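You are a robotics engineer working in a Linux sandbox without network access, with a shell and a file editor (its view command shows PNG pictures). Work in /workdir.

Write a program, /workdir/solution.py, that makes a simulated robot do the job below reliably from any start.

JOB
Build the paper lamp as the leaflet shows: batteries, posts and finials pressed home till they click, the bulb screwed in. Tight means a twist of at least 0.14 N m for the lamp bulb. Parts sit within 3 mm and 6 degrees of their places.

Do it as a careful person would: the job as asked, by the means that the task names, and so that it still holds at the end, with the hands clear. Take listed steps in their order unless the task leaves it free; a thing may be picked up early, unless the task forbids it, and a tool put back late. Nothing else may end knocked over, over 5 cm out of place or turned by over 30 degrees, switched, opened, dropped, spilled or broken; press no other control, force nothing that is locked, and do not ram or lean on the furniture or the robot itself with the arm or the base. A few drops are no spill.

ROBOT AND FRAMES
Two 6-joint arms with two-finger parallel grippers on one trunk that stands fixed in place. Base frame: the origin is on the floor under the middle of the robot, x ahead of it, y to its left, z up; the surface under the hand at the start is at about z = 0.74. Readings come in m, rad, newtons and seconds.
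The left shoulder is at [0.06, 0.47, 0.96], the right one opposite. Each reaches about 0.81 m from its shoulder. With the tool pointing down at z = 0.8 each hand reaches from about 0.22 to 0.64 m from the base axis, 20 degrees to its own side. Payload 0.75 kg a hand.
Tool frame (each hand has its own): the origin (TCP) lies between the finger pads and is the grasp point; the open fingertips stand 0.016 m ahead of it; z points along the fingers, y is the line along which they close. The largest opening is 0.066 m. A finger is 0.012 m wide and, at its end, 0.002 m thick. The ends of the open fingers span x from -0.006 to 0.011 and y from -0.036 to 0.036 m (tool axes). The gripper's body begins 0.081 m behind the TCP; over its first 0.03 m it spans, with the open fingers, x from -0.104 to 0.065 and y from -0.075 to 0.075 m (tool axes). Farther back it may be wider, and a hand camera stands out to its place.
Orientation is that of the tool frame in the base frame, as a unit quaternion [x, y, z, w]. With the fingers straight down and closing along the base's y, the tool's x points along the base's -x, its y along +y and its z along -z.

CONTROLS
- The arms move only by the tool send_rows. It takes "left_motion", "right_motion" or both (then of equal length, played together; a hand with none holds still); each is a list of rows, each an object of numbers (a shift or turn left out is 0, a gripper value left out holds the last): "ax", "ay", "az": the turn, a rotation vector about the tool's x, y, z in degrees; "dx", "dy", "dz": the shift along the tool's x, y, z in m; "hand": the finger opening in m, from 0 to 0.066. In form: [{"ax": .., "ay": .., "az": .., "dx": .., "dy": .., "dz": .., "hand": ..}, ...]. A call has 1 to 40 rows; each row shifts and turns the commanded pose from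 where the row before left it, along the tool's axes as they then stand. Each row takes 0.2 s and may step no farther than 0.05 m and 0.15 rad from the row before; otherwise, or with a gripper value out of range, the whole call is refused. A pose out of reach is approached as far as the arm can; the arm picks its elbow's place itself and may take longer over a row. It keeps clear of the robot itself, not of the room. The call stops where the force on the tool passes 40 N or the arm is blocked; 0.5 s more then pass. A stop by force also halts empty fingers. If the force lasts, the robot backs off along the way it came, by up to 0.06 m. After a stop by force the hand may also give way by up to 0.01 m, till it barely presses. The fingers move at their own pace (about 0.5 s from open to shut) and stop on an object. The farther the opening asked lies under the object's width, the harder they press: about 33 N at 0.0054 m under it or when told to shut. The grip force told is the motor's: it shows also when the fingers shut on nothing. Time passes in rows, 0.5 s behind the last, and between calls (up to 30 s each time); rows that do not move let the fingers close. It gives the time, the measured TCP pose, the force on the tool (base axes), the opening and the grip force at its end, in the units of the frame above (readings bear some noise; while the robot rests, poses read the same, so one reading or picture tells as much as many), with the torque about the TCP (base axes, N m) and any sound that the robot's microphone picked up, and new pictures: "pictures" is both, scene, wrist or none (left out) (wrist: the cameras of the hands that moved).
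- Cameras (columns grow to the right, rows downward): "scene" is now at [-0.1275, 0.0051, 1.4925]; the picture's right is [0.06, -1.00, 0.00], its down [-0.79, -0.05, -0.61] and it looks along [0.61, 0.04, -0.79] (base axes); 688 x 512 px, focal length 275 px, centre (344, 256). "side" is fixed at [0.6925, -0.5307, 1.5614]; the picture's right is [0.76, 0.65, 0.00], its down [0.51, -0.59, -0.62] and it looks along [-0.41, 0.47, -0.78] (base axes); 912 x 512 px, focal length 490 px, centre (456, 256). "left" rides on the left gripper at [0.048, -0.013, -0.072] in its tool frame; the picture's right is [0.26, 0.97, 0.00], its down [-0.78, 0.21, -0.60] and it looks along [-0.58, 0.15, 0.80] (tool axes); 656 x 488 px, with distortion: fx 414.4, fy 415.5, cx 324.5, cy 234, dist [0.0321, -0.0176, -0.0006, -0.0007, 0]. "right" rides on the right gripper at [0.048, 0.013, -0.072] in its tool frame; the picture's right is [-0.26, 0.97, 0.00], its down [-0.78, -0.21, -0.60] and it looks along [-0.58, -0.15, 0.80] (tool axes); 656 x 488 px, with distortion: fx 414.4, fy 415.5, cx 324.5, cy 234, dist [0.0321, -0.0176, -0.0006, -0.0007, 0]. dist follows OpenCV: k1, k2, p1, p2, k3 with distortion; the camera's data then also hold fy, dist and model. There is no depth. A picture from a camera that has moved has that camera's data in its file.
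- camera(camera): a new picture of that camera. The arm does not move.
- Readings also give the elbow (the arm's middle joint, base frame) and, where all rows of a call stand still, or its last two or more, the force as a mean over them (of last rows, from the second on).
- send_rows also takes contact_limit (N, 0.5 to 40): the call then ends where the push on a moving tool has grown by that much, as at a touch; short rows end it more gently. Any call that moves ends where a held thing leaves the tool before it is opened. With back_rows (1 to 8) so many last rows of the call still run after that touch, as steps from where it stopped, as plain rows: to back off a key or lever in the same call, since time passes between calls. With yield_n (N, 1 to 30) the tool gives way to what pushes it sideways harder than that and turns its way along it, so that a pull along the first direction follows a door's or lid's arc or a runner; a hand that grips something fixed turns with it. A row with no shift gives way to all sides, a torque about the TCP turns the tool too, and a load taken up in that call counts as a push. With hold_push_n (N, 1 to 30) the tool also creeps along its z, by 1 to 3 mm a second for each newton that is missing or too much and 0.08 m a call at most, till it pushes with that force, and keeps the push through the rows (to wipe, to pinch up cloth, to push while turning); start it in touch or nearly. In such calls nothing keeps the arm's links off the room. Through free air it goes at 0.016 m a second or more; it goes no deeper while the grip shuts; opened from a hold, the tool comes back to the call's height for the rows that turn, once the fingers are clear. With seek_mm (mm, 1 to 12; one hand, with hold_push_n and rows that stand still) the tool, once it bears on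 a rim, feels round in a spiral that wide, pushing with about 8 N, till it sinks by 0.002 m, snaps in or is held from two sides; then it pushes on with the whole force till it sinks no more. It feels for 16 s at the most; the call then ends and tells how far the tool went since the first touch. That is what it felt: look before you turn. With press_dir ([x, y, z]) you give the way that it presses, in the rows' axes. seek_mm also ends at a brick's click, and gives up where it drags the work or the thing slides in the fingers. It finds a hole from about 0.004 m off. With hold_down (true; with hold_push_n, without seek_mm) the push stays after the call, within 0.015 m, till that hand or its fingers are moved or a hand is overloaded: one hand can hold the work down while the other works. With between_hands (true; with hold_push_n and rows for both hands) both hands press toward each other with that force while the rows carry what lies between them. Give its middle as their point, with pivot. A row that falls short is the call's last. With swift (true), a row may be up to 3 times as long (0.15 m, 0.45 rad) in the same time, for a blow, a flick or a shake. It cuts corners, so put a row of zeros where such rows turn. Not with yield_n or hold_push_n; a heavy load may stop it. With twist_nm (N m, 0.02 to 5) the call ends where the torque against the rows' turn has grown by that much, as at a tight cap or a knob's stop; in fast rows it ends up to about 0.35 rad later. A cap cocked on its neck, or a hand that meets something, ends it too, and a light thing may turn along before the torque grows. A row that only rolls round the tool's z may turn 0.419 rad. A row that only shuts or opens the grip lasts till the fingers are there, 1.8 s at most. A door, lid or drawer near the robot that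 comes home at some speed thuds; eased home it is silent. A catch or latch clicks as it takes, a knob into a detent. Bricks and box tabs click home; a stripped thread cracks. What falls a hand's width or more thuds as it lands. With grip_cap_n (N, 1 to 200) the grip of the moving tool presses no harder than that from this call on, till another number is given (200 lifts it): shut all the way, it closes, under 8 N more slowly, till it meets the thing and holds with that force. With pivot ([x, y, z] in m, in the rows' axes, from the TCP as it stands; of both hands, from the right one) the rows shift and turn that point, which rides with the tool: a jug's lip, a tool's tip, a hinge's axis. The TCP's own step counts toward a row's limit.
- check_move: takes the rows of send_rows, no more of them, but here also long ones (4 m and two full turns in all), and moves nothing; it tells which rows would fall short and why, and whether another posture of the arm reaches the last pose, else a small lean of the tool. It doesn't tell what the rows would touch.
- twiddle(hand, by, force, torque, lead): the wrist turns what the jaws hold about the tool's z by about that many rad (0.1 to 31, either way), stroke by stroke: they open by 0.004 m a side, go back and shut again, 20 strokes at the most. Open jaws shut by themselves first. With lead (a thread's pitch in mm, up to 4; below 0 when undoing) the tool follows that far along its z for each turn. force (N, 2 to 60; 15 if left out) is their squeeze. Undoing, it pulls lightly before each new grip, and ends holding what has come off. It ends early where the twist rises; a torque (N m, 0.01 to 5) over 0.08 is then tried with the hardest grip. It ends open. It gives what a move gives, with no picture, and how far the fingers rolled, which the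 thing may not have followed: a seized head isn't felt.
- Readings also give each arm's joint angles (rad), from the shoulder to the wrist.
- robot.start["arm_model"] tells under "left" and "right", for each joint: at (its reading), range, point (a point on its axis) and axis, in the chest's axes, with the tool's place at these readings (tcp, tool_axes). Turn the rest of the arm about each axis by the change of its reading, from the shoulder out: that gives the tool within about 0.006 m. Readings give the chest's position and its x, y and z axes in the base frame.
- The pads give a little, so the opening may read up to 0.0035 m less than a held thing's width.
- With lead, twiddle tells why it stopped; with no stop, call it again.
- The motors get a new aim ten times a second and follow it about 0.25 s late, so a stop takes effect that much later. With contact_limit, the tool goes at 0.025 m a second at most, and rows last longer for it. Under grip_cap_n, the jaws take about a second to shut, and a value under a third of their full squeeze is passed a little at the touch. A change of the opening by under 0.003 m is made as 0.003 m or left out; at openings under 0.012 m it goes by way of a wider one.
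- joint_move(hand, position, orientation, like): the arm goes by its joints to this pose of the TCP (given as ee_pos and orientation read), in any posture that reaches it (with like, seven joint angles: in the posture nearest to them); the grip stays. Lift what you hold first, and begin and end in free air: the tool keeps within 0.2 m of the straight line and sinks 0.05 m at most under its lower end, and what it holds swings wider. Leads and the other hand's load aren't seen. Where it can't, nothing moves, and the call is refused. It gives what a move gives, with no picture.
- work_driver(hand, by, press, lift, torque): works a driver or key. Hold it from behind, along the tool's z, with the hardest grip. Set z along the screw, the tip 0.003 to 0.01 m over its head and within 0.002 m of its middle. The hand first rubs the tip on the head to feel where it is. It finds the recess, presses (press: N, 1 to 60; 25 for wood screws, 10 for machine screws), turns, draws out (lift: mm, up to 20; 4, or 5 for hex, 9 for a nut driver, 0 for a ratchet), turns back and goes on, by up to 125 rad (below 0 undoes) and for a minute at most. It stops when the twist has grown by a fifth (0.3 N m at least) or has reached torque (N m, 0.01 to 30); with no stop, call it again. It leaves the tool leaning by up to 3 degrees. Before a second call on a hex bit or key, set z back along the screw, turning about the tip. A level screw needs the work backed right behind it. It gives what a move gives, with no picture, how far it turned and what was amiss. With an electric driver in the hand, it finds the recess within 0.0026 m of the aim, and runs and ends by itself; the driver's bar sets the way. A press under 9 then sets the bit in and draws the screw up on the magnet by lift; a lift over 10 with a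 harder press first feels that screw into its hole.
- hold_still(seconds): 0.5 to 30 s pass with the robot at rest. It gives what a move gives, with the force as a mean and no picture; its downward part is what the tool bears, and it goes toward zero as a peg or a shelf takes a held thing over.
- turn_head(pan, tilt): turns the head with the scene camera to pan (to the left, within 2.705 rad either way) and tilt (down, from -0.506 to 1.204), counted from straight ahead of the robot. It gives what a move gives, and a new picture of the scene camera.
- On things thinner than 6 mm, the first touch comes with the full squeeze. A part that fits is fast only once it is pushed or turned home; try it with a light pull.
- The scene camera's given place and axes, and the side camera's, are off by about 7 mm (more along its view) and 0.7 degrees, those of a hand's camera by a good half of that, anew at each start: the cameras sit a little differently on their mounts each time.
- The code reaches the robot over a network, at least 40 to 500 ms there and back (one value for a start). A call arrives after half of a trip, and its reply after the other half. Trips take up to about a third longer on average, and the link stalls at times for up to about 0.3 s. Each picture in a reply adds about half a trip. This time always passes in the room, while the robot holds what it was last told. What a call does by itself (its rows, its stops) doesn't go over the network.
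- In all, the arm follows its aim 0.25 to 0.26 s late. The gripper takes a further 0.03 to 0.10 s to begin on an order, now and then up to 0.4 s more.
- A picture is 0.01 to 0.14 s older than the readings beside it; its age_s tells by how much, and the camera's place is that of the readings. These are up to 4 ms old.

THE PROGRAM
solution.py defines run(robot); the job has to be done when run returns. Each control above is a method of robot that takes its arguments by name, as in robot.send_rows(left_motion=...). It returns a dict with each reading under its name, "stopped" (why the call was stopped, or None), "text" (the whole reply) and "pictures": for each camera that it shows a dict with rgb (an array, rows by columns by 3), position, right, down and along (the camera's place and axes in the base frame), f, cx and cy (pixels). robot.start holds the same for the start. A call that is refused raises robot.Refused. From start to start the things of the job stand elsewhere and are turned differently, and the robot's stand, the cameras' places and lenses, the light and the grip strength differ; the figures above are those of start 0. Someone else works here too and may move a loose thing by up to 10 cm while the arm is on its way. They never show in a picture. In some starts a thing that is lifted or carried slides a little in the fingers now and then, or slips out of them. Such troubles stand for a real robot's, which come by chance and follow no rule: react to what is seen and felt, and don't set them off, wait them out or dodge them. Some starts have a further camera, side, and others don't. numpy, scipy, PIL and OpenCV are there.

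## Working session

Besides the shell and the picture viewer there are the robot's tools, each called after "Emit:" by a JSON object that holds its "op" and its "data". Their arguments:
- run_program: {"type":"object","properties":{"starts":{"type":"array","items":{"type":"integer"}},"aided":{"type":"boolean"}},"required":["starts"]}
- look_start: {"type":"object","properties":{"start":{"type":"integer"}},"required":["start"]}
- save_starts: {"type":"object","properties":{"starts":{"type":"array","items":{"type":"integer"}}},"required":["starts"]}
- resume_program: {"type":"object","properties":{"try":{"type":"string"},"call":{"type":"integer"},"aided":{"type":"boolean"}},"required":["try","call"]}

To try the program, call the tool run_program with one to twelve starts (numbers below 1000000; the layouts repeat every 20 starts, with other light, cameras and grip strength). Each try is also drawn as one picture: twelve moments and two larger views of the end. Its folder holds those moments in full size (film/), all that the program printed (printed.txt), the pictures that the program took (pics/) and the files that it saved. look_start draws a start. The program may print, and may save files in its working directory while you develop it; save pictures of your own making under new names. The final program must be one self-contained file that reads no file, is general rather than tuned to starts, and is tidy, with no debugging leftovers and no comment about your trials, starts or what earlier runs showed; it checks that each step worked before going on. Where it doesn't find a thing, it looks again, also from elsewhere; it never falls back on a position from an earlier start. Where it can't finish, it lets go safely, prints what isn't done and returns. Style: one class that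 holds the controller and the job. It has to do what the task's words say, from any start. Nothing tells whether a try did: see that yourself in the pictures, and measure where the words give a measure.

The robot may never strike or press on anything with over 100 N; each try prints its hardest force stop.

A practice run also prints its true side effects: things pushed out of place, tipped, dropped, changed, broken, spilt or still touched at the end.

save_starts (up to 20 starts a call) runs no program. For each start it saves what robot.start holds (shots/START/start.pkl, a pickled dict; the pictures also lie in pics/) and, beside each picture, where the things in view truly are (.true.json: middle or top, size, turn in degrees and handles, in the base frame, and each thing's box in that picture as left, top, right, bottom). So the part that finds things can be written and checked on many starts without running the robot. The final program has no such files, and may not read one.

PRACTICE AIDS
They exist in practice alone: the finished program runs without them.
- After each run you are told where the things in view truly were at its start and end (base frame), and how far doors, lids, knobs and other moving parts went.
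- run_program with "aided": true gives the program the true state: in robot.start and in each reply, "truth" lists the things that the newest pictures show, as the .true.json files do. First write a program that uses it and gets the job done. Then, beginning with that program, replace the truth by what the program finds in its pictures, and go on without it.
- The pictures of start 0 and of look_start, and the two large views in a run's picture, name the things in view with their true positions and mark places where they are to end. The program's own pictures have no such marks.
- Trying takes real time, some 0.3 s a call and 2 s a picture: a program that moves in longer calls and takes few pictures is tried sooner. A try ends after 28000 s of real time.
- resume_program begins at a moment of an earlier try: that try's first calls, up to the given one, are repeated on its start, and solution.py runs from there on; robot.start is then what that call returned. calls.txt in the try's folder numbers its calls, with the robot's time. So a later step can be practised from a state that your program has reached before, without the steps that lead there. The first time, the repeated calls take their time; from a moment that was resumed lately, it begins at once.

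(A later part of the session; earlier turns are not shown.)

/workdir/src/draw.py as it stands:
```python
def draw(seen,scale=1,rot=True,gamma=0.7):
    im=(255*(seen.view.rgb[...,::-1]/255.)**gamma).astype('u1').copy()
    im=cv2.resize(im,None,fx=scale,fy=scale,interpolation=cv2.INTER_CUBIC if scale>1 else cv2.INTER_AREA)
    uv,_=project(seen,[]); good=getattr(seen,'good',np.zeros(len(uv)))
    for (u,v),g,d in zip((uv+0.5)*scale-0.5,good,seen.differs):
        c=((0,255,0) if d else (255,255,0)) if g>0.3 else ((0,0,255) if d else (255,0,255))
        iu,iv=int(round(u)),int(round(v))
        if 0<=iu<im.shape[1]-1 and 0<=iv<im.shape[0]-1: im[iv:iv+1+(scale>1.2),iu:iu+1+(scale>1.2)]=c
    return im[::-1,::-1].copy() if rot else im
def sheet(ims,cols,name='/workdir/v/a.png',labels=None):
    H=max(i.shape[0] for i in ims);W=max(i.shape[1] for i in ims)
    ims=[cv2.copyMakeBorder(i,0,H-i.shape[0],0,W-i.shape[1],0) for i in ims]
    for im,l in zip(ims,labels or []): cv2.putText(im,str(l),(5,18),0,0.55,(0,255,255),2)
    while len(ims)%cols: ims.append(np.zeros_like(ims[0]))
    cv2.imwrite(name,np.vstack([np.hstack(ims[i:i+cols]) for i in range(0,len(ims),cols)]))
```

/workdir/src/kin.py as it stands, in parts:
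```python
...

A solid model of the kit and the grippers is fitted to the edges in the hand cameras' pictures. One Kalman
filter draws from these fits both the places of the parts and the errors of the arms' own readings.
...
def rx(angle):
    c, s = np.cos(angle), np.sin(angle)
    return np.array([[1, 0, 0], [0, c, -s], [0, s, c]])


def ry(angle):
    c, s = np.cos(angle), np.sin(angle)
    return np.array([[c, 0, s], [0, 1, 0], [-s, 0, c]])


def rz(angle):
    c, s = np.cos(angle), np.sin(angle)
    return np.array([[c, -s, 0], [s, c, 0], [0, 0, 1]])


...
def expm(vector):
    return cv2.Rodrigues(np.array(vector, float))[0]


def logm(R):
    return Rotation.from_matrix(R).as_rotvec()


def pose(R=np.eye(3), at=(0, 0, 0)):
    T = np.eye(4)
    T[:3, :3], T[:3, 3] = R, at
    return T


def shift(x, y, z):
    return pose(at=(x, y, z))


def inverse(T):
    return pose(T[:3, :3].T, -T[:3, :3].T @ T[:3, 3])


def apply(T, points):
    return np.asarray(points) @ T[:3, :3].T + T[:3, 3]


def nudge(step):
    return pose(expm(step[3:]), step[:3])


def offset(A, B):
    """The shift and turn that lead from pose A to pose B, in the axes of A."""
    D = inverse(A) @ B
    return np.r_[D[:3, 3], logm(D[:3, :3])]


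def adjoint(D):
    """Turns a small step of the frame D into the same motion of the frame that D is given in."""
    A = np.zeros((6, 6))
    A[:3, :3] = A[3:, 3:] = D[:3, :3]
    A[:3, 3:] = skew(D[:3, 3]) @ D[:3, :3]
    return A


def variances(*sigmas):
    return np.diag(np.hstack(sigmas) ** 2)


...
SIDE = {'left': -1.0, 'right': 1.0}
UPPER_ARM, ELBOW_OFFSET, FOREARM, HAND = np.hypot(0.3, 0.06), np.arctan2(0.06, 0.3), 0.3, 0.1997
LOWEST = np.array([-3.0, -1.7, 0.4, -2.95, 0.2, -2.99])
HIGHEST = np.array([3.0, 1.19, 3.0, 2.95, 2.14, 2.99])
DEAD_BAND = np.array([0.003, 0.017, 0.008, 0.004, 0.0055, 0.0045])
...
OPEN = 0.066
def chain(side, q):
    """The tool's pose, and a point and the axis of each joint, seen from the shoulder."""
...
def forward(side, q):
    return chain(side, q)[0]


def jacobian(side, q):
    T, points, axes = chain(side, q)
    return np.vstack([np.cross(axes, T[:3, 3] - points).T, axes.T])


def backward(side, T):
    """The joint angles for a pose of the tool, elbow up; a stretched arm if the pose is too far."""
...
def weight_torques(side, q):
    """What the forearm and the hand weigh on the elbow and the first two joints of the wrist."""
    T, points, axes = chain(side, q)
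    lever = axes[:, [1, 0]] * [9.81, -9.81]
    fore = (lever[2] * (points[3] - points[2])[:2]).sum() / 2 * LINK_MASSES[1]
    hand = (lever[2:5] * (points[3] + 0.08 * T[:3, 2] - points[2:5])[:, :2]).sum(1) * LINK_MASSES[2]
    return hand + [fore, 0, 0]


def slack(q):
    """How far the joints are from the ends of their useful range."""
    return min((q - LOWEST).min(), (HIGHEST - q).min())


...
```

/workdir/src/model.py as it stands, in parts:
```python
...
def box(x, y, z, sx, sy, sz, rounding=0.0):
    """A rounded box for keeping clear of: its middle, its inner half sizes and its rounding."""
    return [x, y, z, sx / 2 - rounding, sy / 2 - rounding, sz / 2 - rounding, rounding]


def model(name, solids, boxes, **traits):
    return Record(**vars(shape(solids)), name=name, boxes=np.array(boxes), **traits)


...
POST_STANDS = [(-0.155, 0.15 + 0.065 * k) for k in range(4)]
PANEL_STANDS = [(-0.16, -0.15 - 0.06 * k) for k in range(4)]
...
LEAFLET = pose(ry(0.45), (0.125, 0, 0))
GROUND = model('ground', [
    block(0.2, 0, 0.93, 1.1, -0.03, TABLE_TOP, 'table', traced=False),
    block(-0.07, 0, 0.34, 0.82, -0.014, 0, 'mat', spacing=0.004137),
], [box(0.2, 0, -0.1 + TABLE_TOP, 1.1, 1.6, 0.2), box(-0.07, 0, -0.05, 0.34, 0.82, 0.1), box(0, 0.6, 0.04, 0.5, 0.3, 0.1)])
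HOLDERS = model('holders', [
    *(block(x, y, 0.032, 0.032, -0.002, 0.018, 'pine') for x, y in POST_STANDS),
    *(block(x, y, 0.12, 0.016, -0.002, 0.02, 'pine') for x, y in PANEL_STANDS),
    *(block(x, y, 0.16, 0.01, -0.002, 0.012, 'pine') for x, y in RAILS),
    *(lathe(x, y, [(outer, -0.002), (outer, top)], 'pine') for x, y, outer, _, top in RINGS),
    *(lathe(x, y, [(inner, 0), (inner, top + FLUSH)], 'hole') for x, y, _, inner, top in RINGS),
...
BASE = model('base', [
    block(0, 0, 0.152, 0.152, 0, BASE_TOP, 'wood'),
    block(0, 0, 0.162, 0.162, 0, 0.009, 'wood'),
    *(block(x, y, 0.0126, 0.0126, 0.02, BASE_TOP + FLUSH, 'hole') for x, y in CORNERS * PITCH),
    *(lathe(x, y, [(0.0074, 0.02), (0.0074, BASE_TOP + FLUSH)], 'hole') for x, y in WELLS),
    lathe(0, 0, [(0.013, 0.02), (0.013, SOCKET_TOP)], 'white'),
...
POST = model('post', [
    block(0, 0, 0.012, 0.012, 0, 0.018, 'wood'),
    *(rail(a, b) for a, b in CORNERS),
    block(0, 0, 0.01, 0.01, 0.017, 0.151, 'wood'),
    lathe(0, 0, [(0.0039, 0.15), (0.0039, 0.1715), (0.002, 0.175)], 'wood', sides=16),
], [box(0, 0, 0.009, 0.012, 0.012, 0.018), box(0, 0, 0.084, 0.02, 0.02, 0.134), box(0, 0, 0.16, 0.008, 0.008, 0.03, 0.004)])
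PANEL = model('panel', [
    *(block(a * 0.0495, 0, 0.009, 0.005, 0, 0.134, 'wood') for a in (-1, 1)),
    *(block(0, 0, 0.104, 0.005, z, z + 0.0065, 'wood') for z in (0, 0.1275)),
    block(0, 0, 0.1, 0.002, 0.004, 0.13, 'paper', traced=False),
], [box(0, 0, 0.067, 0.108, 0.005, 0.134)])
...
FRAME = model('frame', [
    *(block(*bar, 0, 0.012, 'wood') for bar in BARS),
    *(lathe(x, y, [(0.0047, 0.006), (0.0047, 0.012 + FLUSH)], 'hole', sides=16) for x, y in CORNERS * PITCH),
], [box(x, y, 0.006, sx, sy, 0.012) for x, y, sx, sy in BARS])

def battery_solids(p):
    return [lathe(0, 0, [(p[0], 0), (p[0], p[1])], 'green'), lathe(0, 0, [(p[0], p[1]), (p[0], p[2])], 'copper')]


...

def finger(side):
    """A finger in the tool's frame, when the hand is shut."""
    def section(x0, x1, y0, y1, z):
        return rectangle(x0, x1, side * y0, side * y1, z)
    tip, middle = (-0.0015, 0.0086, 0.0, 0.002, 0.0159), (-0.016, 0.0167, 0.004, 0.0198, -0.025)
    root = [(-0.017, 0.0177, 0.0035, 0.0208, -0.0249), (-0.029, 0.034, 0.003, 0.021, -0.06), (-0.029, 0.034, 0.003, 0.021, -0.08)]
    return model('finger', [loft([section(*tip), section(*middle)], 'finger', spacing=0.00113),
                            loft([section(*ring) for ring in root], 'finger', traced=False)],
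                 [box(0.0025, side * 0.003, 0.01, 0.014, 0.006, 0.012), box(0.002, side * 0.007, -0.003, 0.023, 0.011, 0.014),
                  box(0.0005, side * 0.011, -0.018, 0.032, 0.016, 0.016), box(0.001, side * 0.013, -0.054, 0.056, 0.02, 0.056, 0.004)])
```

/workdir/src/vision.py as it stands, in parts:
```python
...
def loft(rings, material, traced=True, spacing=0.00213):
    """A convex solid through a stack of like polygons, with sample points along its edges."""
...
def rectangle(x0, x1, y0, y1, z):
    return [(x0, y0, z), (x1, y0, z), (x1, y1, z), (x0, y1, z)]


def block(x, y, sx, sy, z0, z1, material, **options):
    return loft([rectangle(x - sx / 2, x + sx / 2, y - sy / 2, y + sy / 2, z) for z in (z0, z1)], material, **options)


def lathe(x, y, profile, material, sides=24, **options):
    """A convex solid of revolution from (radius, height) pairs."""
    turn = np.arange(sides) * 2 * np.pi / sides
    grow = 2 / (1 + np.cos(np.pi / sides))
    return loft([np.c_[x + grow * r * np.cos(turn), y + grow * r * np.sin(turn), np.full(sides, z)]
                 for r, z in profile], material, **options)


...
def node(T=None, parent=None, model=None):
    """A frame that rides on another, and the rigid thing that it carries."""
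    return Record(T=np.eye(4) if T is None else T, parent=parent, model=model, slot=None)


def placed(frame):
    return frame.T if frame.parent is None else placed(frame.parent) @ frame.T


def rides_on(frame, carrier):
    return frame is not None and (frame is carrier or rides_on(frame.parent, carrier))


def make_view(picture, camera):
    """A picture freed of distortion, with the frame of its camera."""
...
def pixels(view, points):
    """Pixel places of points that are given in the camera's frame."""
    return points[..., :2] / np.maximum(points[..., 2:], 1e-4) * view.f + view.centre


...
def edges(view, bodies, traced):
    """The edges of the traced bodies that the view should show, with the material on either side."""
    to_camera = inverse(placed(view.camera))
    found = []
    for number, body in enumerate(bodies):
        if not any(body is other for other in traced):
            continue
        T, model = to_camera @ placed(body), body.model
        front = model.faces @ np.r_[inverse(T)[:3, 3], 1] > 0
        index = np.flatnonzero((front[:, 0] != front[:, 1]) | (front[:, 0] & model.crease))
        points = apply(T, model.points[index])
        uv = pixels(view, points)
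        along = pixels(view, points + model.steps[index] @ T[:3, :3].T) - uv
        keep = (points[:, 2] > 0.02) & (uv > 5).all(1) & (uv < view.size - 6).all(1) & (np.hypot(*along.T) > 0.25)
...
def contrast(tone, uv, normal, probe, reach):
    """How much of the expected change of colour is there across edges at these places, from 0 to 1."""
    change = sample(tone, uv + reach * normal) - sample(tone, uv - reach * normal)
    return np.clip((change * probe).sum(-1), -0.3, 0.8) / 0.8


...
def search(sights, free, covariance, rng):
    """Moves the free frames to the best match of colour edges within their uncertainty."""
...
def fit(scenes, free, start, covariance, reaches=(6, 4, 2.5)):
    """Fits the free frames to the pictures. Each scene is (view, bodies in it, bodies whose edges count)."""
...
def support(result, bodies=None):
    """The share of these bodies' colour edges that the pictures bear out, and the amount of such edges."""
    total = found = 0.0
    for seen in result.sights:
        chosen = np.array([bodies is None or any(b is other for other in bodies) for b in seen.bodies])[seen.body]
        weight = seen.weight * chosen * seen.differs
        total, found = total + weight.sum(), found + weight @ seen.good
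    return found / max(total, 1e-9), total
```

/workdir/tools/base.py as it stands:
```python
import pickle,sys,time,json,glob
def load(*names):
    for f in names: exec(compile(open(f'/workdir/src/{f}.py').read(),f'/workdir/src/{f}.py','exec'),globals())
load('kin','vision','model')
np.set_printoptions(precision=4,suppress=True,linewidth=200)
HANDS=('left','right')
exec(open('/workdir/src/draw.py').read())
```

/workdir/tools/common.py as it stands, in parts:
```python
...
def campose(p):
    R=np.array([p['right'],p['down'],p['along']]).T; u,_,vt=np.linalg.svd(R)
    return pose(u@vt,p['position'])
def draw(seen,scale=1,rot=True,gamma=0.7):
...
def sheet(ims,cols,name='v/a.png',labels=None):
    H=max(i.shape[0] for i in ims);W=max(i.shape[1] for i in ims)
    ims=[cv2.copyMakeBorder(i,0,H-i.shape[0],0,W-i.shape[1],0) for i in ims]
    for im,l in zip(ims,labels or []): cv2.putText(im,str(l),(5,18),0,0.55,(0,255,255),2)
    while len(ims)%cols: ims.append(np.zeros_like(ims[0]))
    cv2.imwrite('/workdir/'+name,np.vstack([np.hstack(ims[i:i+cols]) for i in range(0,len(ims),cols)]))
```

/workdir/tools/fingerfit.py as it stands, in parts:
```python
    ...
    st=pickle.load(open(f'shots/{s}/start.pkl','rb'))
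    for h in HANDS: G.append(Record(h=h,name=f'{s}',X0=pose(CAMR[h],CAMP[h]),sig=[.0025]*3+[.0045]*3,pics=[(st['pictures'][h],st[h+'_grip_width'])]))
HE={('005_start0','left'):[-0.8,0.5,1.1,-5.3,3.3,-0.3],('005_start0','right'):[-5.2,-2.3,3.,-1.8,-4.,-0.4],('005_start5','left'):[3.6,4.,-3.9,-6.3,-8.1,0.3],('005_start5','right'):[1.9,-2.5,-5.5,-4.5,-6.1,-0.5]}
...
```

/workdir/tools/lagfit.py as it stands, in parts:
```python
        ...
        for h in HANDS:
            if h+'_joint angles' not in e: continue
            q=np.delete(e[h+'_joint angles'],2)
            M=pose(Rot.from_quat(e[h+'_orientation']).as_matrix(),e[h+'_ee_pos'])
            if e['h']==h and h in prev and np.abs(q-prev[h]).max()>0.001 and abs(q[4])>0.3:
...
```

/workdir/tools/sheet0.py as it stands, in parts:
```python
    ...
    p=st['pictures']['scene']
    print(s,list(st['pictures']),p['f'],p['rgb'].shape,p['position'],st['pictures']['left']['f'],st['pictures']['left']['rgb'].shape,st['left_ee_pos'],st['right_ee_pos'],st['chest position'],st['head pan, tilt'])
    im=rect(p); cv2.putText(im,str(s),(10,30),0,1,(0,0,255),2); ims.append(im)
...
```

```bash
cd /workdir; sed -i 's/^LINK_MASSES, FLEX = .*/FOREARM_MASS = HAND_MASS = 0.9/; s/LINK_MASSES\[1\]/FOREARM_MASS/; s/LINK_MASSES\[2\]/HAND_MASS/' src/kin.py
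python3 - <<'E'
s=open('/workdir/src/model.py').read()
a=s.index("def battery_solids"); b=s.index("def finger(side)")
open('/workdir/src/shapes0.py','w').write(s[a:b])
s=s[:a]+'''BATTERY = model('battery', [
    lathe(0, 0, [(0.007, 0), (0.007, 0.037)], 'green'),
    lathe(0, 0, [(0.007, 0.037), (0.007, 0.049)], 'copper'),
], [box(0, 0, 0.025, 0.014, 0.014, 0.05, 0.005)])

BULB = model('bulb', [
    lathe(0, 0, [(0.0065, 0.001), (0.0065, 0.013)], 'steel'),
    lathe(0, 0, [(0.0085, 0.013), (0.0165, 0.035), (0.02, 0.05), (0.0175, 0.06), (0.012, 0.066), (0.006, 0.07)], 'white'),
], [box(0, 0, 0.05, 0.04, 0.04, 0.04, 0.02), box(0, 0, 0.032, 0.03, 0.03, 0.03, 0.015), box(0, 0, 0.012, 0.014, 0.014, 0.024, 0.005)])

FINIAL = model('finial', [
    lathe(0, 0, [(0.009, 0), (0.009, 0.0165), (0.0055, 0.021)], 'brass'),
], [box(0, 0, 0.0105, 0.018, 0.018, 0.021, 0.006)])

ROOF = model('roof', [
    block(0, 0, 0.088, 0.088, 0, 0.006, 'wood', traced=False),
    loft([rectangle(-half, half, -half, half, z) for half, z in ((0.049, 0.006), (0.049, 0.008), (0.014, 0.024))], 'wood'),
    lathe(0, 0, [(0.007, 0.024), (0.007, 0.038)], 'brass'),
    lathe(0, 0, [(0.007, 0.037), (0.009, 0.039), (0.009, 0.0405), (0.005, 0.044)], 'brass'),
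], [box(0, 0, 0.006, 0.098, 0.098, 0.012), box(0, 0, 0.009, 0.075, 0.075, 0.018), box(0, 0, 0.012, 0.048, 0.048, 0.024),
    box(0, 0, 0.034, 0.018, 0.018, 0.02, 0.006)])


'''+s[b:]
s=s.replace('''def finger(side):
    """A finger in the tool's frame, when the hand is shut."""
''','''def finger(side):
    """A finger in the tool's frame, when the hand is shut."""
''')
s+='''

FINGERS = [finger(-1), finger(1)]
GRIPPER_BOXES = [box(0.002, 0, -0.097, 0.064, 0.15, 0.034), box(-0.083, 0, -0.115, 0.046, 0.046, 0.046, 0.008),
                 box(-0.045, 0, -0.125, 0.05, 0.036, 0.03), box(0, 0, -0.165, 0.07, 0.07, 0.14, 0.025),
                 box(0.048, 0, -0.081, 0.036, 0.052, 0.03, 0.008)]
GRIPPER = model('gripper', [block(x, y, 2 * (a + r), 2 * (b + r), z - c - r, z + c + r, 'finger', traced=False)
                            for x, y, z, a, b, c, r in GRIPPER_BOXES], GRIPPER_BOXES)


# ---------------------------------------------------------------- keeping clear

def shell(boxes, spacing, margin=0.0):
    """Spheres (x, y, z, radius) that cover the skin of rounded boxes."""
    spheres = []
    for *middle, a, b, c, rounding in boxes:
        halves = np.array([a, b, c])
        counts = np.where(halves < 0.25 * spacing, 1, np.ceil(2 * halves / spacing) + 1).astype(int)
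        grid = np.stack(np.meshgrid(*(np.linspace(-1, 1, n) * (n > 1) for n in counts)), -1).reshape(-1, 3)
        grid = grid[((np.abs(grid) == 1) | (counts == 1)).any(1)]
        spheres.append(np.c_[middle + grid * halves, np.full(len(grid), rounding + (halves * (counts == 1)).max() + margin)])
    return np.vstack(spheres)


def finger_skin():
    """Points on the finger that lies toward the tool's y, when the hand is shut."""
    sections = np.array([(-0.075, -0.024, 0.028, 0.003, 0.022), (-0.05, -0.028, 0.032, 0.003, 0.022),
                         (-0.025, -0.016, 0.0175, 0.004, 0.02), (0.016, -0.002, 0.009, 0.0, 0.0025)])
    points = []
    for z in (0.016, 0.011, 0.006, 0.0, -0.007, -0.015, -0.025, -0.037, -0.05, -0.065):
        x0, x1, y0, y1 = (np.interp(z, sections[:, 0], column) for column in sections[:, 1:].T)
        points += [(x, y, z, 0.0) for x in np.linspace(x0, x1, 3 if z > -0.02 else 5) for y in (y0, y1)]
    return np.array(points)


FINGER_SKIN, GRIPPER_SKIN = finger_skin(), shell(GRIPPER_BOXES, 0.019, margin=0.004)


def fingers_skin(width):
    one = FINGER_SKIN + [0, width / 2, 0, 0]
    return np.vstack([one, one * [1, -1, 1, 1]])


def moved(T, spheres):
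    return np.c_[apply(T, spheres[:, :3]), spheres[:, 3]]


def obstacles(placements):
    """Gathers pairs of a pose and its boxes for quick measuring."""
    axes = np.concatenate([np.tile(T[:3, :3], (len(boxes), 1, 1)) for T, boxes in placements])
    middle = np.vstack([apply(T, np.asarray(boxes)[:, :3]) for T, boxes in placements])
    sizes = np.vstack([np.asarray(boxes)[:, 3:] for _, boxes in placements])
    extent = np.einsum('mij,mj->mi', np.abs(axes), sizes[:, :3]) + sizes[:, 3:]
    return Record(axes=axes, origin=np.einsum('mi,mij->mj', middle, axes), half=sizes[:, :3], rounding=sizes[:, 3],
                  low=middle - extent, high=middle + extent)


def gap(spheres, things, enough=0.05):
    """The least distance between the spheres and the obstacles, up to what is enough."""
    centres, radii = spheres[:, :3], spheres[:, 3:]
    near = ((things.low < (centres + radii).max(0) + enough) & (things.high > (centres - radii).min(0) - enough)).all(1)
    if not near.any():
        return enough
    out = np.abs(centres @ things.axes[near] - things.origin[near, None]) - things.half[near, None]
    x, y, z = out.transpose(2, 0, 1)
    outside = np.sqrt(np.maximum(x, 0) ** 2 + np.maximum(y, 0) ** 2 + np.maximum(z, 0) ** 2)
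    distance = outside + np.minimum(np.maximum(np.maximum(x, y), z), 0) - things.rounding[near, None] - radii.T
    return min(distance.min(), enough)
'''
open('/workdir/src/model.py','w').write(s)
E
cat > src/core.py <<'E'


# ---------------------------------------------------------------- the controller and the job

TABLE_HEIGHT = 0.749
ROOT, ZERO, FLEX, WOBBLE = slice(0, 6), slice(6, 12), slice(12, 15), slice(15, 21)
WOBBLE_SIGMAS = np.array([0.0005] * 3 + [0.002] * 3)
FIT_FLOOR = np.array([0.0001] * 3 + [0.0007] * 3)
PARKED = np.array([0.75, -0.45, 1.75, 0.0, 1.65, 0.4])


class Trouble(Exception):
    """A step could not be done as planned."""


def camera_pose(picture):
    u, _, vt = np.linalg.svd(np.array([picture['right'], picture['down'], picture['along']]).T)
    return pose(u @ vt, picture['position'])


class LampBuilder:
    def __init__(self, robot):
        self.robot = robot
        self.rng = np.random.default_rng(0)
        self.covariance = np.zeros((0, 0))
        self.frames = []
        self.stand = shift(-0.5, 0, -TABLE_HEIGHT)
        self.arms = self.left, self.right = [self.make_arm(name) for name in SIDE]
        self.fixtures = [node(model=GROUND), node(model=HOLDERS)]
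        self.parts = []
        self.take_readings(robot.start)

    # ------------------------------------------------------------ what is known, and how well

    def enlist(self, covariance):
        """Makes room in the filter for further unknowns and tells where they are."""
        slot = len(self.covariance) + np.arange(len(covariance))
        self.covariance = np.pad(self.covariance, (0, len(slot)))
        self.covariance[np.ix_(slot, slot)] = covariance
        return slot

    def doubt(self, frame, covariance):
        """Forgets how well the place of a frame was known."""
        if frame.slot is None:
            frame.slot = self.enlist(covariance)
            self.frames.append(frame)
        self.covariance[frame.slot] = self.covariance[:, frame.slot] = 0
        self.covariance[np.ix_(frame.slot, frame.slot)] = covariance + 1e-10 * np.eye(6)

    def make_arm(self, name):
        start, side = self.robot.start, SIDE[name]
        build = start['arm_model'][name]
        shoulder = shift(*np.add(start['chest position'], build['point'][1]))
        read = pose(Rotation.from_quat(start[name + '_orientation']).as_matrix(), start[name + '_ee_pos'])
        read[:3, :3] = forward(side, np.delete(build['at'], 2))[:3, :3]
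        mount = inverse(read) @ camera_pose(start['pictures'][name])
        tool = node(model=GRIPPER)
        arm = Record(name=name, side=side, shoulder=shoulder, mount=mount, tool=tool, camera=node(mount.copy(), tool),
                     fingers=[node(parent=tool, model=one) for one in FINGERS], errors=np.zeros(21), held=None,
                     joints=np.delete(build['at'], 2), aim=np.delete(build['at'], 2), width=OPEN)
        arm.slot = self.enlist(variances([0.008] * 3, [0.008, 0.008, 0.012], [0.018, 0.01, 0.01, 0.04, 0.025, 0.03],
                                         [0.003, 0.01, 0.01], WOBBLE_SIGMAS))
        self.doubt(arm.camera, variances([0.0035] * 3, [0.006] * 3))
        return arm

    def root(self, arm):
        return self.stand @ arm.shoulder @ nudge(arm.errors[ROOT])

    def joint_errors(self, arm, q):
        return arm.errors[ZERO] + np.r_[0, 0, arm.errors[FLEX] * weight_torques(arm.side, q), 0]

    def tool_at(self, arm, q):
        """Where the tool truly is when the joints read so."""
        return self.root(arm) @ forward(arm.side, q + self.joint_errors(arm, q)) @ nudge(arm.errors[WOBBLE])

    def joints_for(self, arm, T):
        """What the joints read when the tool truly is there."""
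        true = backward(arm.side, inverse(self.root(arm)) @ T @ inverse(nudge(arm.errors[WOBBLE])))
        read = true - self.joint_errors(arm, true - arm.errors[ZERO])
        return read if true[2] > ELBOW_OFFSET + 0.05 else np.r_[read[:2], 0, read[3:]]

    def set_joints(self, arm, q):
        """Takes a new reading of the joints; what was learnt of the tool's small local error fades with the way."""
        kept = np.exp(-np.abs(q - arm.joints).max() / 0.5 - 0.02)
        slot = arm.slot[WOBBLE]
        arm.errors[WOBBLE] *= kept
        self.covariance[slot] *= kept
        self.covariance[:, slot] *= kept
        self.covariance[slot, slot] += (1 - kept ** 2) * WOBBLE_SIGMAS ** 2
        arm.joints = q
        arm.tool.T = self.tool_at(arm, q)

    def take_readings(self, reply):
        for arm in self.arms:
            q = np.delete(reply[arm.name + '_joint angles'], 2)
            miss = reply[arm.name + '_ee_pos'] - (arm.shoulder @ forward(arm.side, q))[:3, 3]
            J = jacobian(arm.side, q)[:3]
            self.set_joints(arm, q + J.T @ np.linalg.solve(J @ J.T + 0.003 * np.eye(3), miss))
            arm.width = reply[arm.name + '_grip_width']
            for side, one in zip((-1, 1), arm.fingers):
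                one.T = shift(0, side * arm.width / 2, 0)

    def sensitivity(self, free):
        """How a step of each of these frames follows from the filter's unknowns."""
        G = np.zeros((6 * len(free), len(self.covariance)))
        for k, frame in enumerate(free):
            rows = G[6 * k:6 * k + 6]
            arm = next((arm for arm in self.arms if arm.tool is frame), None)
            if arm is None:
                rows[:, frame.slot] = np.eye(6)
                continue
            q = arm.joints + self.joint_errors(arm, arm.joints)
            T = forward(arm.side, q)
            J = adjoint(pose(T[:3, :3].T)) @ jacobian(arm.side, q)
            rows[:, arm.slot] = np.c_[adjoint(inverse(T)), J, J[:, 2:5] * weight_torques(arm.side, q), np.eye(6)]
        return G

    def uncertainty(self, free):
        G = self.sensitivity(free)
        return G @ self.covariance @ G.T

    def absorb(self, free, start, posterior):
        """Takes a fit of the free frames, begun at these poses, into the filter."""
        G = self.sensitivity(free)
        prior, unit = G @ self.covariance @ G.T, np.eye(len(G))
        step = np.concatenate([offset(T, frame.T) for T, frame in zip(start, free)])
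        information = np.linalg.inv(posterior) - np.linalg.inv(prior)
        floor = np.linalg.inv(unit + information * np.tile(FIT_FLOOR, len(free)) ** 2)
        gain = self.covariance @ G.T @ np.linalg.inv(unit + floor @ information @ prior) @ floor
        change = gain @ np.linalg.solve(posterior, step)
        self.covariance -= gain @ information @ G @ self.covariance
        self.covariance = (self.covariance + self.covariance.T) / 2
        for T, frame in zip(start, free):
            frame.T = T
        for frame in self.frames:
            frame.T = frame.T @ nudge(change[frame.slot])
        for arm in self.arms:
            arm.errors += change[arm.slot]
            arm.tool.T = self.tool_at(arm, arm.joints)

    def add_part(self, kind, T, covariance):
        part = node(T, model=kind)
        part.done = False
        self.doubt(part, covariance)
        self.parts.append(part)
        return part

    # ------------------------------------------------------------ seeing

    def bodies(self):
        return self.fixtures + self.parts + [body for arm in self.arms for body in (arm.tool, *arm.fingers)]

    def snap(self, arm):
        picture = self.robot.camera(camera=arm.name)['pictures'][arm.name]
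        self.set_joints(arm, backward(arm.side, inverse(arm.shoulder) @ camera_pose(picture) @ inverse(arm.mount)))
        view = make_view(picture, arm.camera)
        view.arm = arm
        return view

    def register(self, views, focus=(), own_fingers=False):
        """Fits the model to the views, first seeking the parts in focus; keeps the fit if the pictures bear it out."""
        bodies = self.bodies()
        tools, cameras = [arm.tool for arm in self.arms], [view.camera for view in views]
        free = tools + cameras + self.parts
        start, covariance = [frame.T.copy() for frame in free], self.uncertainty(free)
        settled = self.fixtures + [part for part in self.parts if part.parent is None and not among(part, focus)]
        scenes = []
        for view in views:
            fingers = [one for arm in self.arms for one in arm.fingers if own_fingers == (arm is view.arm)]
            shown = [body for body in bodies if body is not view.arm.tool]
            scenes.append((view, shown, self.fixtures + self.parts + fingers))
        for view, shown, _ in scenes:
            if np.diag(self.uncertainty([view.arm.tool]))[3:].max() > 0.006 ** 2:
                search([edges(view, shown, settled)], [view.arm.tool], self.uncertainty([view.arm.tool]), self.rng)
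        for part in focus:
            search([edges(view, shown, [part]) for view, shown, _ in scenes], [part], self.uncertainty([part]), self.rng)
        result = fit(scenes, free, start, covariance)
        result.good = support(result)[0] > 0.4
        if result.good:
            self.absorb(free, start, result.covariance)
        else:
            for T, frame in zip(start, free):
                frame.T = T
        return result

    def locate_kit(self):
        """Finds the kit in the head camera's picture, and so the robot's place in the kit's frame."""
        picture = self.robot.camera(camera='scene')['pictures']['scene']
        kit = node(shift(0.5, 0, TABLE_HEIGHT))
        view = make_view(picture, node(camera_pose(picture)))
        layout = [node(T, kit, kind) for kind, T in [(GROUND, pose()), (HOLDERS, pose())] + LAYOUT]
        hands = [node(inverse(self.stand) @ placed(body), None, body.model) for body in self.bodies()[2:]]
        seen = edges(view, layout, layout)
        pick = self.rng.choice(np.flatnonzero(seen.differs), 300)
        points = np.array([apply(layout[body].T, point) for body, point in zip(seen.body[pick], seen.local[pick])])
        places = np.stack(np.meshgrid(np.arange(0.3, 0.71, 0.012), np.arange(-0.25, 0.25, 0.012), TABLE_HEIGHT), -1).reshape(-1, 3)
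        tone, trials = cv2.GaussianBlur(view.tone, (0, 0), 1.5), []
        for turn in np.arange(-0.45, 0.46, 0.05):
            uv = pixels(view, apply(inverse(view.camera.T), places[:, None] + points @ rz(turn).T))
            scores = contrast(tone, uv, seen.normal[pick], seen.probe[pick], 3).mean(1)
            trials.append((scores.max(), pose(rz(turn), places[scores.argmax()])))
        kit.T = max(trials, key=lambda trial: trial[0])[1]
        free, start = [kit, view.camera], [kit.T.copy(), view.camera.T.copy()]
        covariance = variances([0.02, 0.02, 0.005, 1e-4, 1e-4, 0.05], [0.005, 0.005, 0.008], [0.01] * 3)
        search([edges(view, layout + hands, layout)], free, covariance, self.rng)
        result = fit([(view, layout + hands, layout)], free, start, covariance, reaches=(3, 2.5, 2))
        self.stand = inverse(kit.T)
        for arm in self.arms:
            arm.tool.T = self.tool_at(arm, arm.joints)
        return result

    # ------------------------------------------------------------ moving

    def play(self, arm, path, width=None, rest=0, **options):
        """Sends the arm through these joint readings, aiming past each by what the joints' friction takes."""
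        aim, anchor, lag, rows = arm.aim, arm.joints, arm.aim - arm.joints, []
        for q in path:
            going = np.abs(q - anchor) > 0.0004
            lag = np.where(going, np.sign(q - anchor) * DEAD_BAND, lag)
            anchor = np.where(going, q, anchor)
            rows += rows_between(arm.side, aim, anchor + lag)
            aim = anchor + lag
        rows += [{} for _ in range(rest)]
        if width is not None:
            rows[0]['hand'] = float(width)
        reply = self.send(arm, rows, **options)
        arm.aim = arm.joints + np.clip(aim - arm.joints, -DEAD_BAND, DEAD_BAND) * (not reply['stopped'])
        return reply

    def send(self, arm, rows, **options):
        for first in range(0, len(rows), 40):
            reply = self.robot.send_rows(**{arm.name + '_motion': rows[first:first + 40]}, pictures='none', **options)
            self.take_readings(reply)
            if reply['stopped']:
                break
        return reply

    def line(self, arm, start, goal, step=0.01):
        """Joint readings along a straight way of the tool, or None if the arm cannot follow it."""
        turn, way = offset(start, goal)[3:], goal[:3, 3] - start[:3, 3]
        count = int(max(np.linalg.norm(way), 0.12 * np.linalg.norm(turn)) / step + 1)
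        path = np.array([self.joints_for(arm, pose(start[:3, :3] @ expm(turn * t), start[:3, 3] + way * t))
                         for t in np.linspace(0, 1, count + 1)])
        if min(map(slack, path[1:])) < -0.04 or np.abs(np.diff(path, axis=0)).max() > 0.6:
            return None
        return path[1:]

    def glide(self, arm, goal, step=0.01, **options):
        path = self.line(arm, arm.tool.T, goal, step)
        if path is None:
            raise Trouble('a straight way is out of reach')
        return self.play(arm, path, **options)

    def settle(self, arm, goal, tolerance=0.0007, tries=4, point=(0, 0, 0)):
        """Corrects the tool's place till the given point of it is near enough across the vertical."""
        for _ in range(tries):
            miss = apply(goal, point) - apply(arm.tool.T, point)
            if np.linalg.norm(miss * [1, 1, 0.4]) < tolerance:
                break
            self.glide(arm, goal)

    def surroundings(self, arm, without=(), other_arm=True):
        things = [(placed(body), body.model.boxes) for body in self.fixtures + self.parts
                  if not among(body, without) and not rides_on(body, arm.tool)
                  and (other_arm or body.parent is None)]
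        things.append((LEAFLET, [box(0.02, 0, 0.18, 0.04, 0.5, 0.4)]))
        if other_arm:
            other = self.other(arm)
            things += [(placed(body), body.model.boxes) for body in (other.tool, *other.fingers)]
            things += [(pose(at=middle), [box(0, 0, 0, 0.1, 0.1, 0.1, 0.05)]) for middle in self.forearm(other, other.joints)]
        return obstacles(things)

    def other(self, arm):
        return self.left if arm is self.right else self.right

    def forearm(self, arm, q):
        points = apply(self.root(arm), chain(arm.side, q + arm.errors[ZERO])[1])
        return np.linspace(points[2], points[3], 7)

    def skin(self, arm, width=None):
        """Spheres on the fingers and on what they hold, in the tool's frame."""
        spheres = [fingers_skin(arm.width if width is None else width)]
        if arm.held is not None:
            spheres.append(moved(arm.held.T, shell(arm.held.model.boxes, 0.012)))
        return np.vstack(spheres)

    def clearance(self, arm, q, things, skin, T=None):
        T = self.tool_at(arm, q) if T is None else T
        return min(gap(moved(T, skin), things), gap(moved(T, GRIPPER_SKIN), things),
                   gap(np.c_[self.forearm(arm, q), np.full(7, 0.04)], things))

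    def route(self, arm, goal, things, skin):
        """Joint readings that lead clear of things to the goal, closer together where the way is narrow."""
        start = arm.joints
        ends = [(self.tool_at(arm, q)[:3, 3], self.clearance(arm, q, things, skin)) for q in (start, goal)]

        def leg(a, b, margin):
            span = max(np.linalg.norm(jacobian(arm.side, q)[:3] @ (b - a)) + 0.12 * np.abs(b - a)[3:].sum() for q in (a, b))
            span = max(span, 0.33 * np.linalg.norm(offset(forward(arm.side, a), forward(arm.side, b))[3:]), 1e-6)
            path, t, room = [], 0.0, self.clearance(arm, a, things, skin)
            while t < 1:
                t = min(t + np.clip(0.9 * room, 0.006, 0.045) / span, 1.0)
                path.append(a + t * (b - a))
                T = self.tool_at(arm, path[-1])
                room = self.clearance(arm, path[-1], things, skin, T)
                if room < min(margin, *(0.8 * least - 0.001 + 0.1 * np.linalg.norm(T[:3, 3] - at) for at, least in ends)):
                    return None
            return path

        def raised(q, height):
            T = shift(0, 0, height) @ self.tool_at(arm, q)
            inward = (self.root(arm)[:3, 3] - T[:3, 3]) * [1, 1, 0]
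            options = (self.joints_for(arm, shift(*(k * inward)) @ T) for k in (0, 0.03, 0.07, 0.12, 0.2))
            return next((via for via in options if slack(via) > 0), q)

        def detours():
            yield []
            for height in (0.03, 0.06, 0.1, 0.15, 0.2):
                yield from ([raised(goal, height)], [raised(start, height)], [raised(start, height), raised(goal, height)])
            for _ in range(25):
                a, b = (raised(q, self.rng.uniform(0.02, 0.2)) for q in (start, goal))
                middle = (a + b) / 2 + self.rng.uniform(0, 1) * (PARKED - (a + b) / 2) * [1, 1, 1, 0, 0, 0]
                yield [a, np.clip(middle + self.rng.normal(0, 0.12, 6), LOWEST, HIGHEST), b]

        for margin in (0.025, 0.01):
            for vias in detours():
                path, corners = [], [start, *vias, goal]
                for a, b in zip(corners, corners[1:]):
                    steps = leg(a, b, margin)
                    if steps is None:
                        break
                    path += steps + steps[-1:]
                else:
                    return path[:-1]
        return None

    def travel(self, arm, goal, width=None):
        """Takes the arm through free air to these joint readings, with the other arm out of the way if need be."""
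        skin = self.skin(arm) if width is None else np.vstack([self.skin(arm), self.skin(arm, width)])
        things, other = self.surroundings(arm), self.other(arm)
        blocked = self.clearance(arm, goal, things, skin) < min(
            0.012, self.clearance(arm, goal, self.surroundings(arm, other_arm=False), skin) - 1e-6)
        path = None if blocked else self.route(arm, goal, things, skin)
        if path is None and np.abs(other.joints - PARKED).max() > 0.1 and goal is not PARKED:
            self.travel(other, PARKED)
            path = self.route(arm, goal, self.surroundings(arm), skin)
        if path is None:
            raise Trouble('no free way for the arm')
        return self.play(arm, path, width)

    def viewpoint(self, arm, target, distance, heading, pitch, roll=0.0, aside=0.0):
        """The tool's pose from which its camera looks at the target along this heading and downward pitch."""
        along, right = rz(heading) @ ry(pitch) @ [1, 0, 0], rz(heading) @ [0, 1, 0]
        axes = np.array([right, np.cross(along, right), along]).T @ rz(roll) @ rx(aside)
        return pose(axes, target - distance * along) @ inverse(arm.camera.T)
E
cat >> src/kin.py <<'E'


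def rows_between(side, a, b):
    """Rows for the robot that carry its aim from one set of joint angles to another."""
    for count in range(1, 100):
        poses = [forward(side, q) for q in np.linspace(a, b, count + 1)]
        steps = np.array([offset(A, B) for A, B in zip(poses, poses[1:])])
        if np.linalg.norm(steps[:, :3], axis=1).max() < 0.0495 and np.linalg.norm(steps[:, 3:], axis=1).max() < 0.148:
            break
    return [as_row(step) for step in steps]


def as_row(step):
    return dict(zip(('dx', 'dy', 'dz', 'ax', 'ay', 'az'), map(float, np.r_[step[:3], np.degrees(step[3:])])))
E
python3 - <<'E'
s=open('/workdir/src/vision.py').read()
s=s.replace('''def rides_on(frame, carrier):''','''def among(thing, things):
    return any(thing is other for other in things)


def rides_on(frame, carrier):''').replace("if not any(body is other for other in traced):","if not among(body, traced):").replace("bodies is None or any(b is other for other in bodies) for b in seen.bodies","bodies is None or among(body, bodies) for body in seen.bodies")
open('/workdir/src/vision.py','w').write(s)
s=open('/workdir/src/model.py').read()
s=s.replace('''def finger(side):''','''LAYOUT = [(BASE, pose()), (FRAME, shift(0, 0.22, 0.012)), *((POST, shift(x, y, 0.001)) for x, y in POST_STANDS),
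          *((PANEL, pose(rx(-0.04), (x, y - 0.0005, 0))) for x, y in PANEL_STANDS)]


def finger(side):''')
open('/workdir/src/model.py','w').write(s)
E
cat > tools/loctest.py <<'E'
exec(open('/workdir/tools/base.py').read()); load('core')
class Fake:
    def __init__(s,st): s.start=st
    def camera(s,camera): return {'pictures':{camera:s.start['pictures'][camera]}}
ims=[]
for k in range(20):
    st=pickle.load(open(f'shots/{k}/start.pkl','rb')); b=LampBuilder(Fake(st)); t=time.time(); r=b.locate_kit(); K=inverse(b.stand)
    fr=[x for x in json.load(open(f'shots/{k}/pics/000_side.true.json')) if x['name']=='top frame'][0]['centre']
    print(k,((K[:3,3]-[fr[0],fr[1]-.22,.749])*1e3).round(1),np.degrees(logm(K[:3,:3])).round(2),np.round(support(r),2),round(time.time()-t,2), (b.left.mount[:3,3]*1e3).round(1))
    if k<6: ims.append(draw(r.sights[0],2,False)[300:750,300:1100])
sheet(ims,2)
E
python3 tools/loctest.py
```

```text
Traceback (most recent call last):
  File "/workdir/tools/loctest.py", line 8, in <module>
    fr=[x for x in json.load(open(f'shots/{k}/pics/000_side.true.json')) if x['name']=='top frame'][0]['centre']
                                                                            ~^^^^^^^^
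TypeError: string indices must be integers, not 'str'
```

```bash
cd /workdir; head -c 300 shots/0/pics/000_side.true.json; sed -i "s/for x in json.load(open(f'shots\/{k}\/pics\/000_side.true.json'))/for x in json.load(open(f'shots\/{k}\/pics\/000_scene.true.json'))['things']/" tools/loctest.py; python3 tools/loctest.py
```

```text
{"time_s": 0.0, "things": [{"name": "paper panel", "centre": [0.33, -0.148, 0.816], "size": [0.108, 0.005, 0.134], "yaw": 0.0, "tilt": 2, "foot_top_z": [0.749, 0.883], "box": [420, 244, 467, 314]}, {"name": "paper panel", "centre": [0.33, -0.208, 0.816], "size": [0.108, 0.005, 0.134], "yaw": 0.0, "t0 [14.4  0.4 -2. ] [-0.  -0.  -0.3] [  0.86 532.89] 1.22 [ 47.1 -12.9 -72.2]
1 [-3.3  6.4 -1. ] [-0.    0.    0.11] [  0.87 506.1 ] 1.21 [ 50.  -13.1 -72.2]
2 [0.2 5.2 2.6] [-0.    0.   -0.04] [  0.88 663.82] 1.24 [ 48.1 -14.  -72. ]
3 [ 22.4 -12.   -1.7] [ 0.   -0.   -0.44] [  0.84 581.54] 1.21 [ 49.4 -12.8 -72.1]
4 [-2.2 14.3 -2.6] [0.   0.   0.34] [  0.76 561.09] 1.13 [ 47.3 -12.5 -72.1]
5 [11.4  9.5 -1. ] [ 0.  -0.   0.3] [  0.87 677.97] 1.14 [ 48.4 -11.9 -72.3]
6 [ 9.   3.4 -2.7] [-0.  -0.  -0.5] [  0.87 531.76] 1.27 [ 47.1 -13.7 -72. ]
7 [ 4.5 -3.  -1.3] [ 0.   -0.   -0.98] [  0.76 577.51] 1.25 [ 48.7 -14.4 -72.2]
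8 [10.2 -8.9  1.8] [ 0.   -0.   -0.94] [  0.86 614.1 ] 1.24 [ 47.8 -13.9 -72. ]
9 [11.4 -2.5 -1.5] [ 0.   -0.    0.13] [  0.87 667.58] 1.19 [ 49.6 -12.6 -72.1]
10 [14.1  0.9 -1.6] [ 0.   -0.    0.05] [  0.89 532.37] 1.17 [ 49.5 -14.  -72.2]
11 [ -0.3 -15.1   1. ] [-0.    0.   -0.61] [  0.86 550.75] 1.28 [ 49.5 -11.9 -72.2]
12 [ 8.6 -5.8 -2.5] [ 0.  -0.  -0.2] [  0.86 463.35] 1.22 [ 47.1 -13.  -72.2]
13 [ 4.4  7.  -3.7] [-0.   -0.    0.26] [  0.84 541.89] 1.16 [ 48.7 -14.  -72.2]
14 [-2.1 -6.8  0.8] [-0.   -0.   -0.81] [  0.87 640.6 ] 1.18 [ 47.7 -12.  -72.1]
15 [-9.9 -5.5 -1.4] [ 0.   -0.   -0.96] [  0.78 672.94] 1.2 [ 47.4 -13.7 -72. ]
16 [ 4.2  2.5 -4.6] [ 0. -0. -0.] [  0.86 580.83] 1.18 [ 49.6 -12.6 -71.7]
17 [10.7 -2.  -3.6] [ 0.   -0.   -0.63] [  0.83 444.87] 1.2 [ 49.7 -12.3 -72. ]
18 [-2.5  0.1  0.4] [-0.    0.    0.09] [  0.88 630.32] 1.15 [ 48.1 -14.1 -72.1]
19 [-1.   9.4 -0.5] [0.   0.   0.24] [  0.78 650.58] 1.23 [ 47.4 -12.9 -72.3]
```

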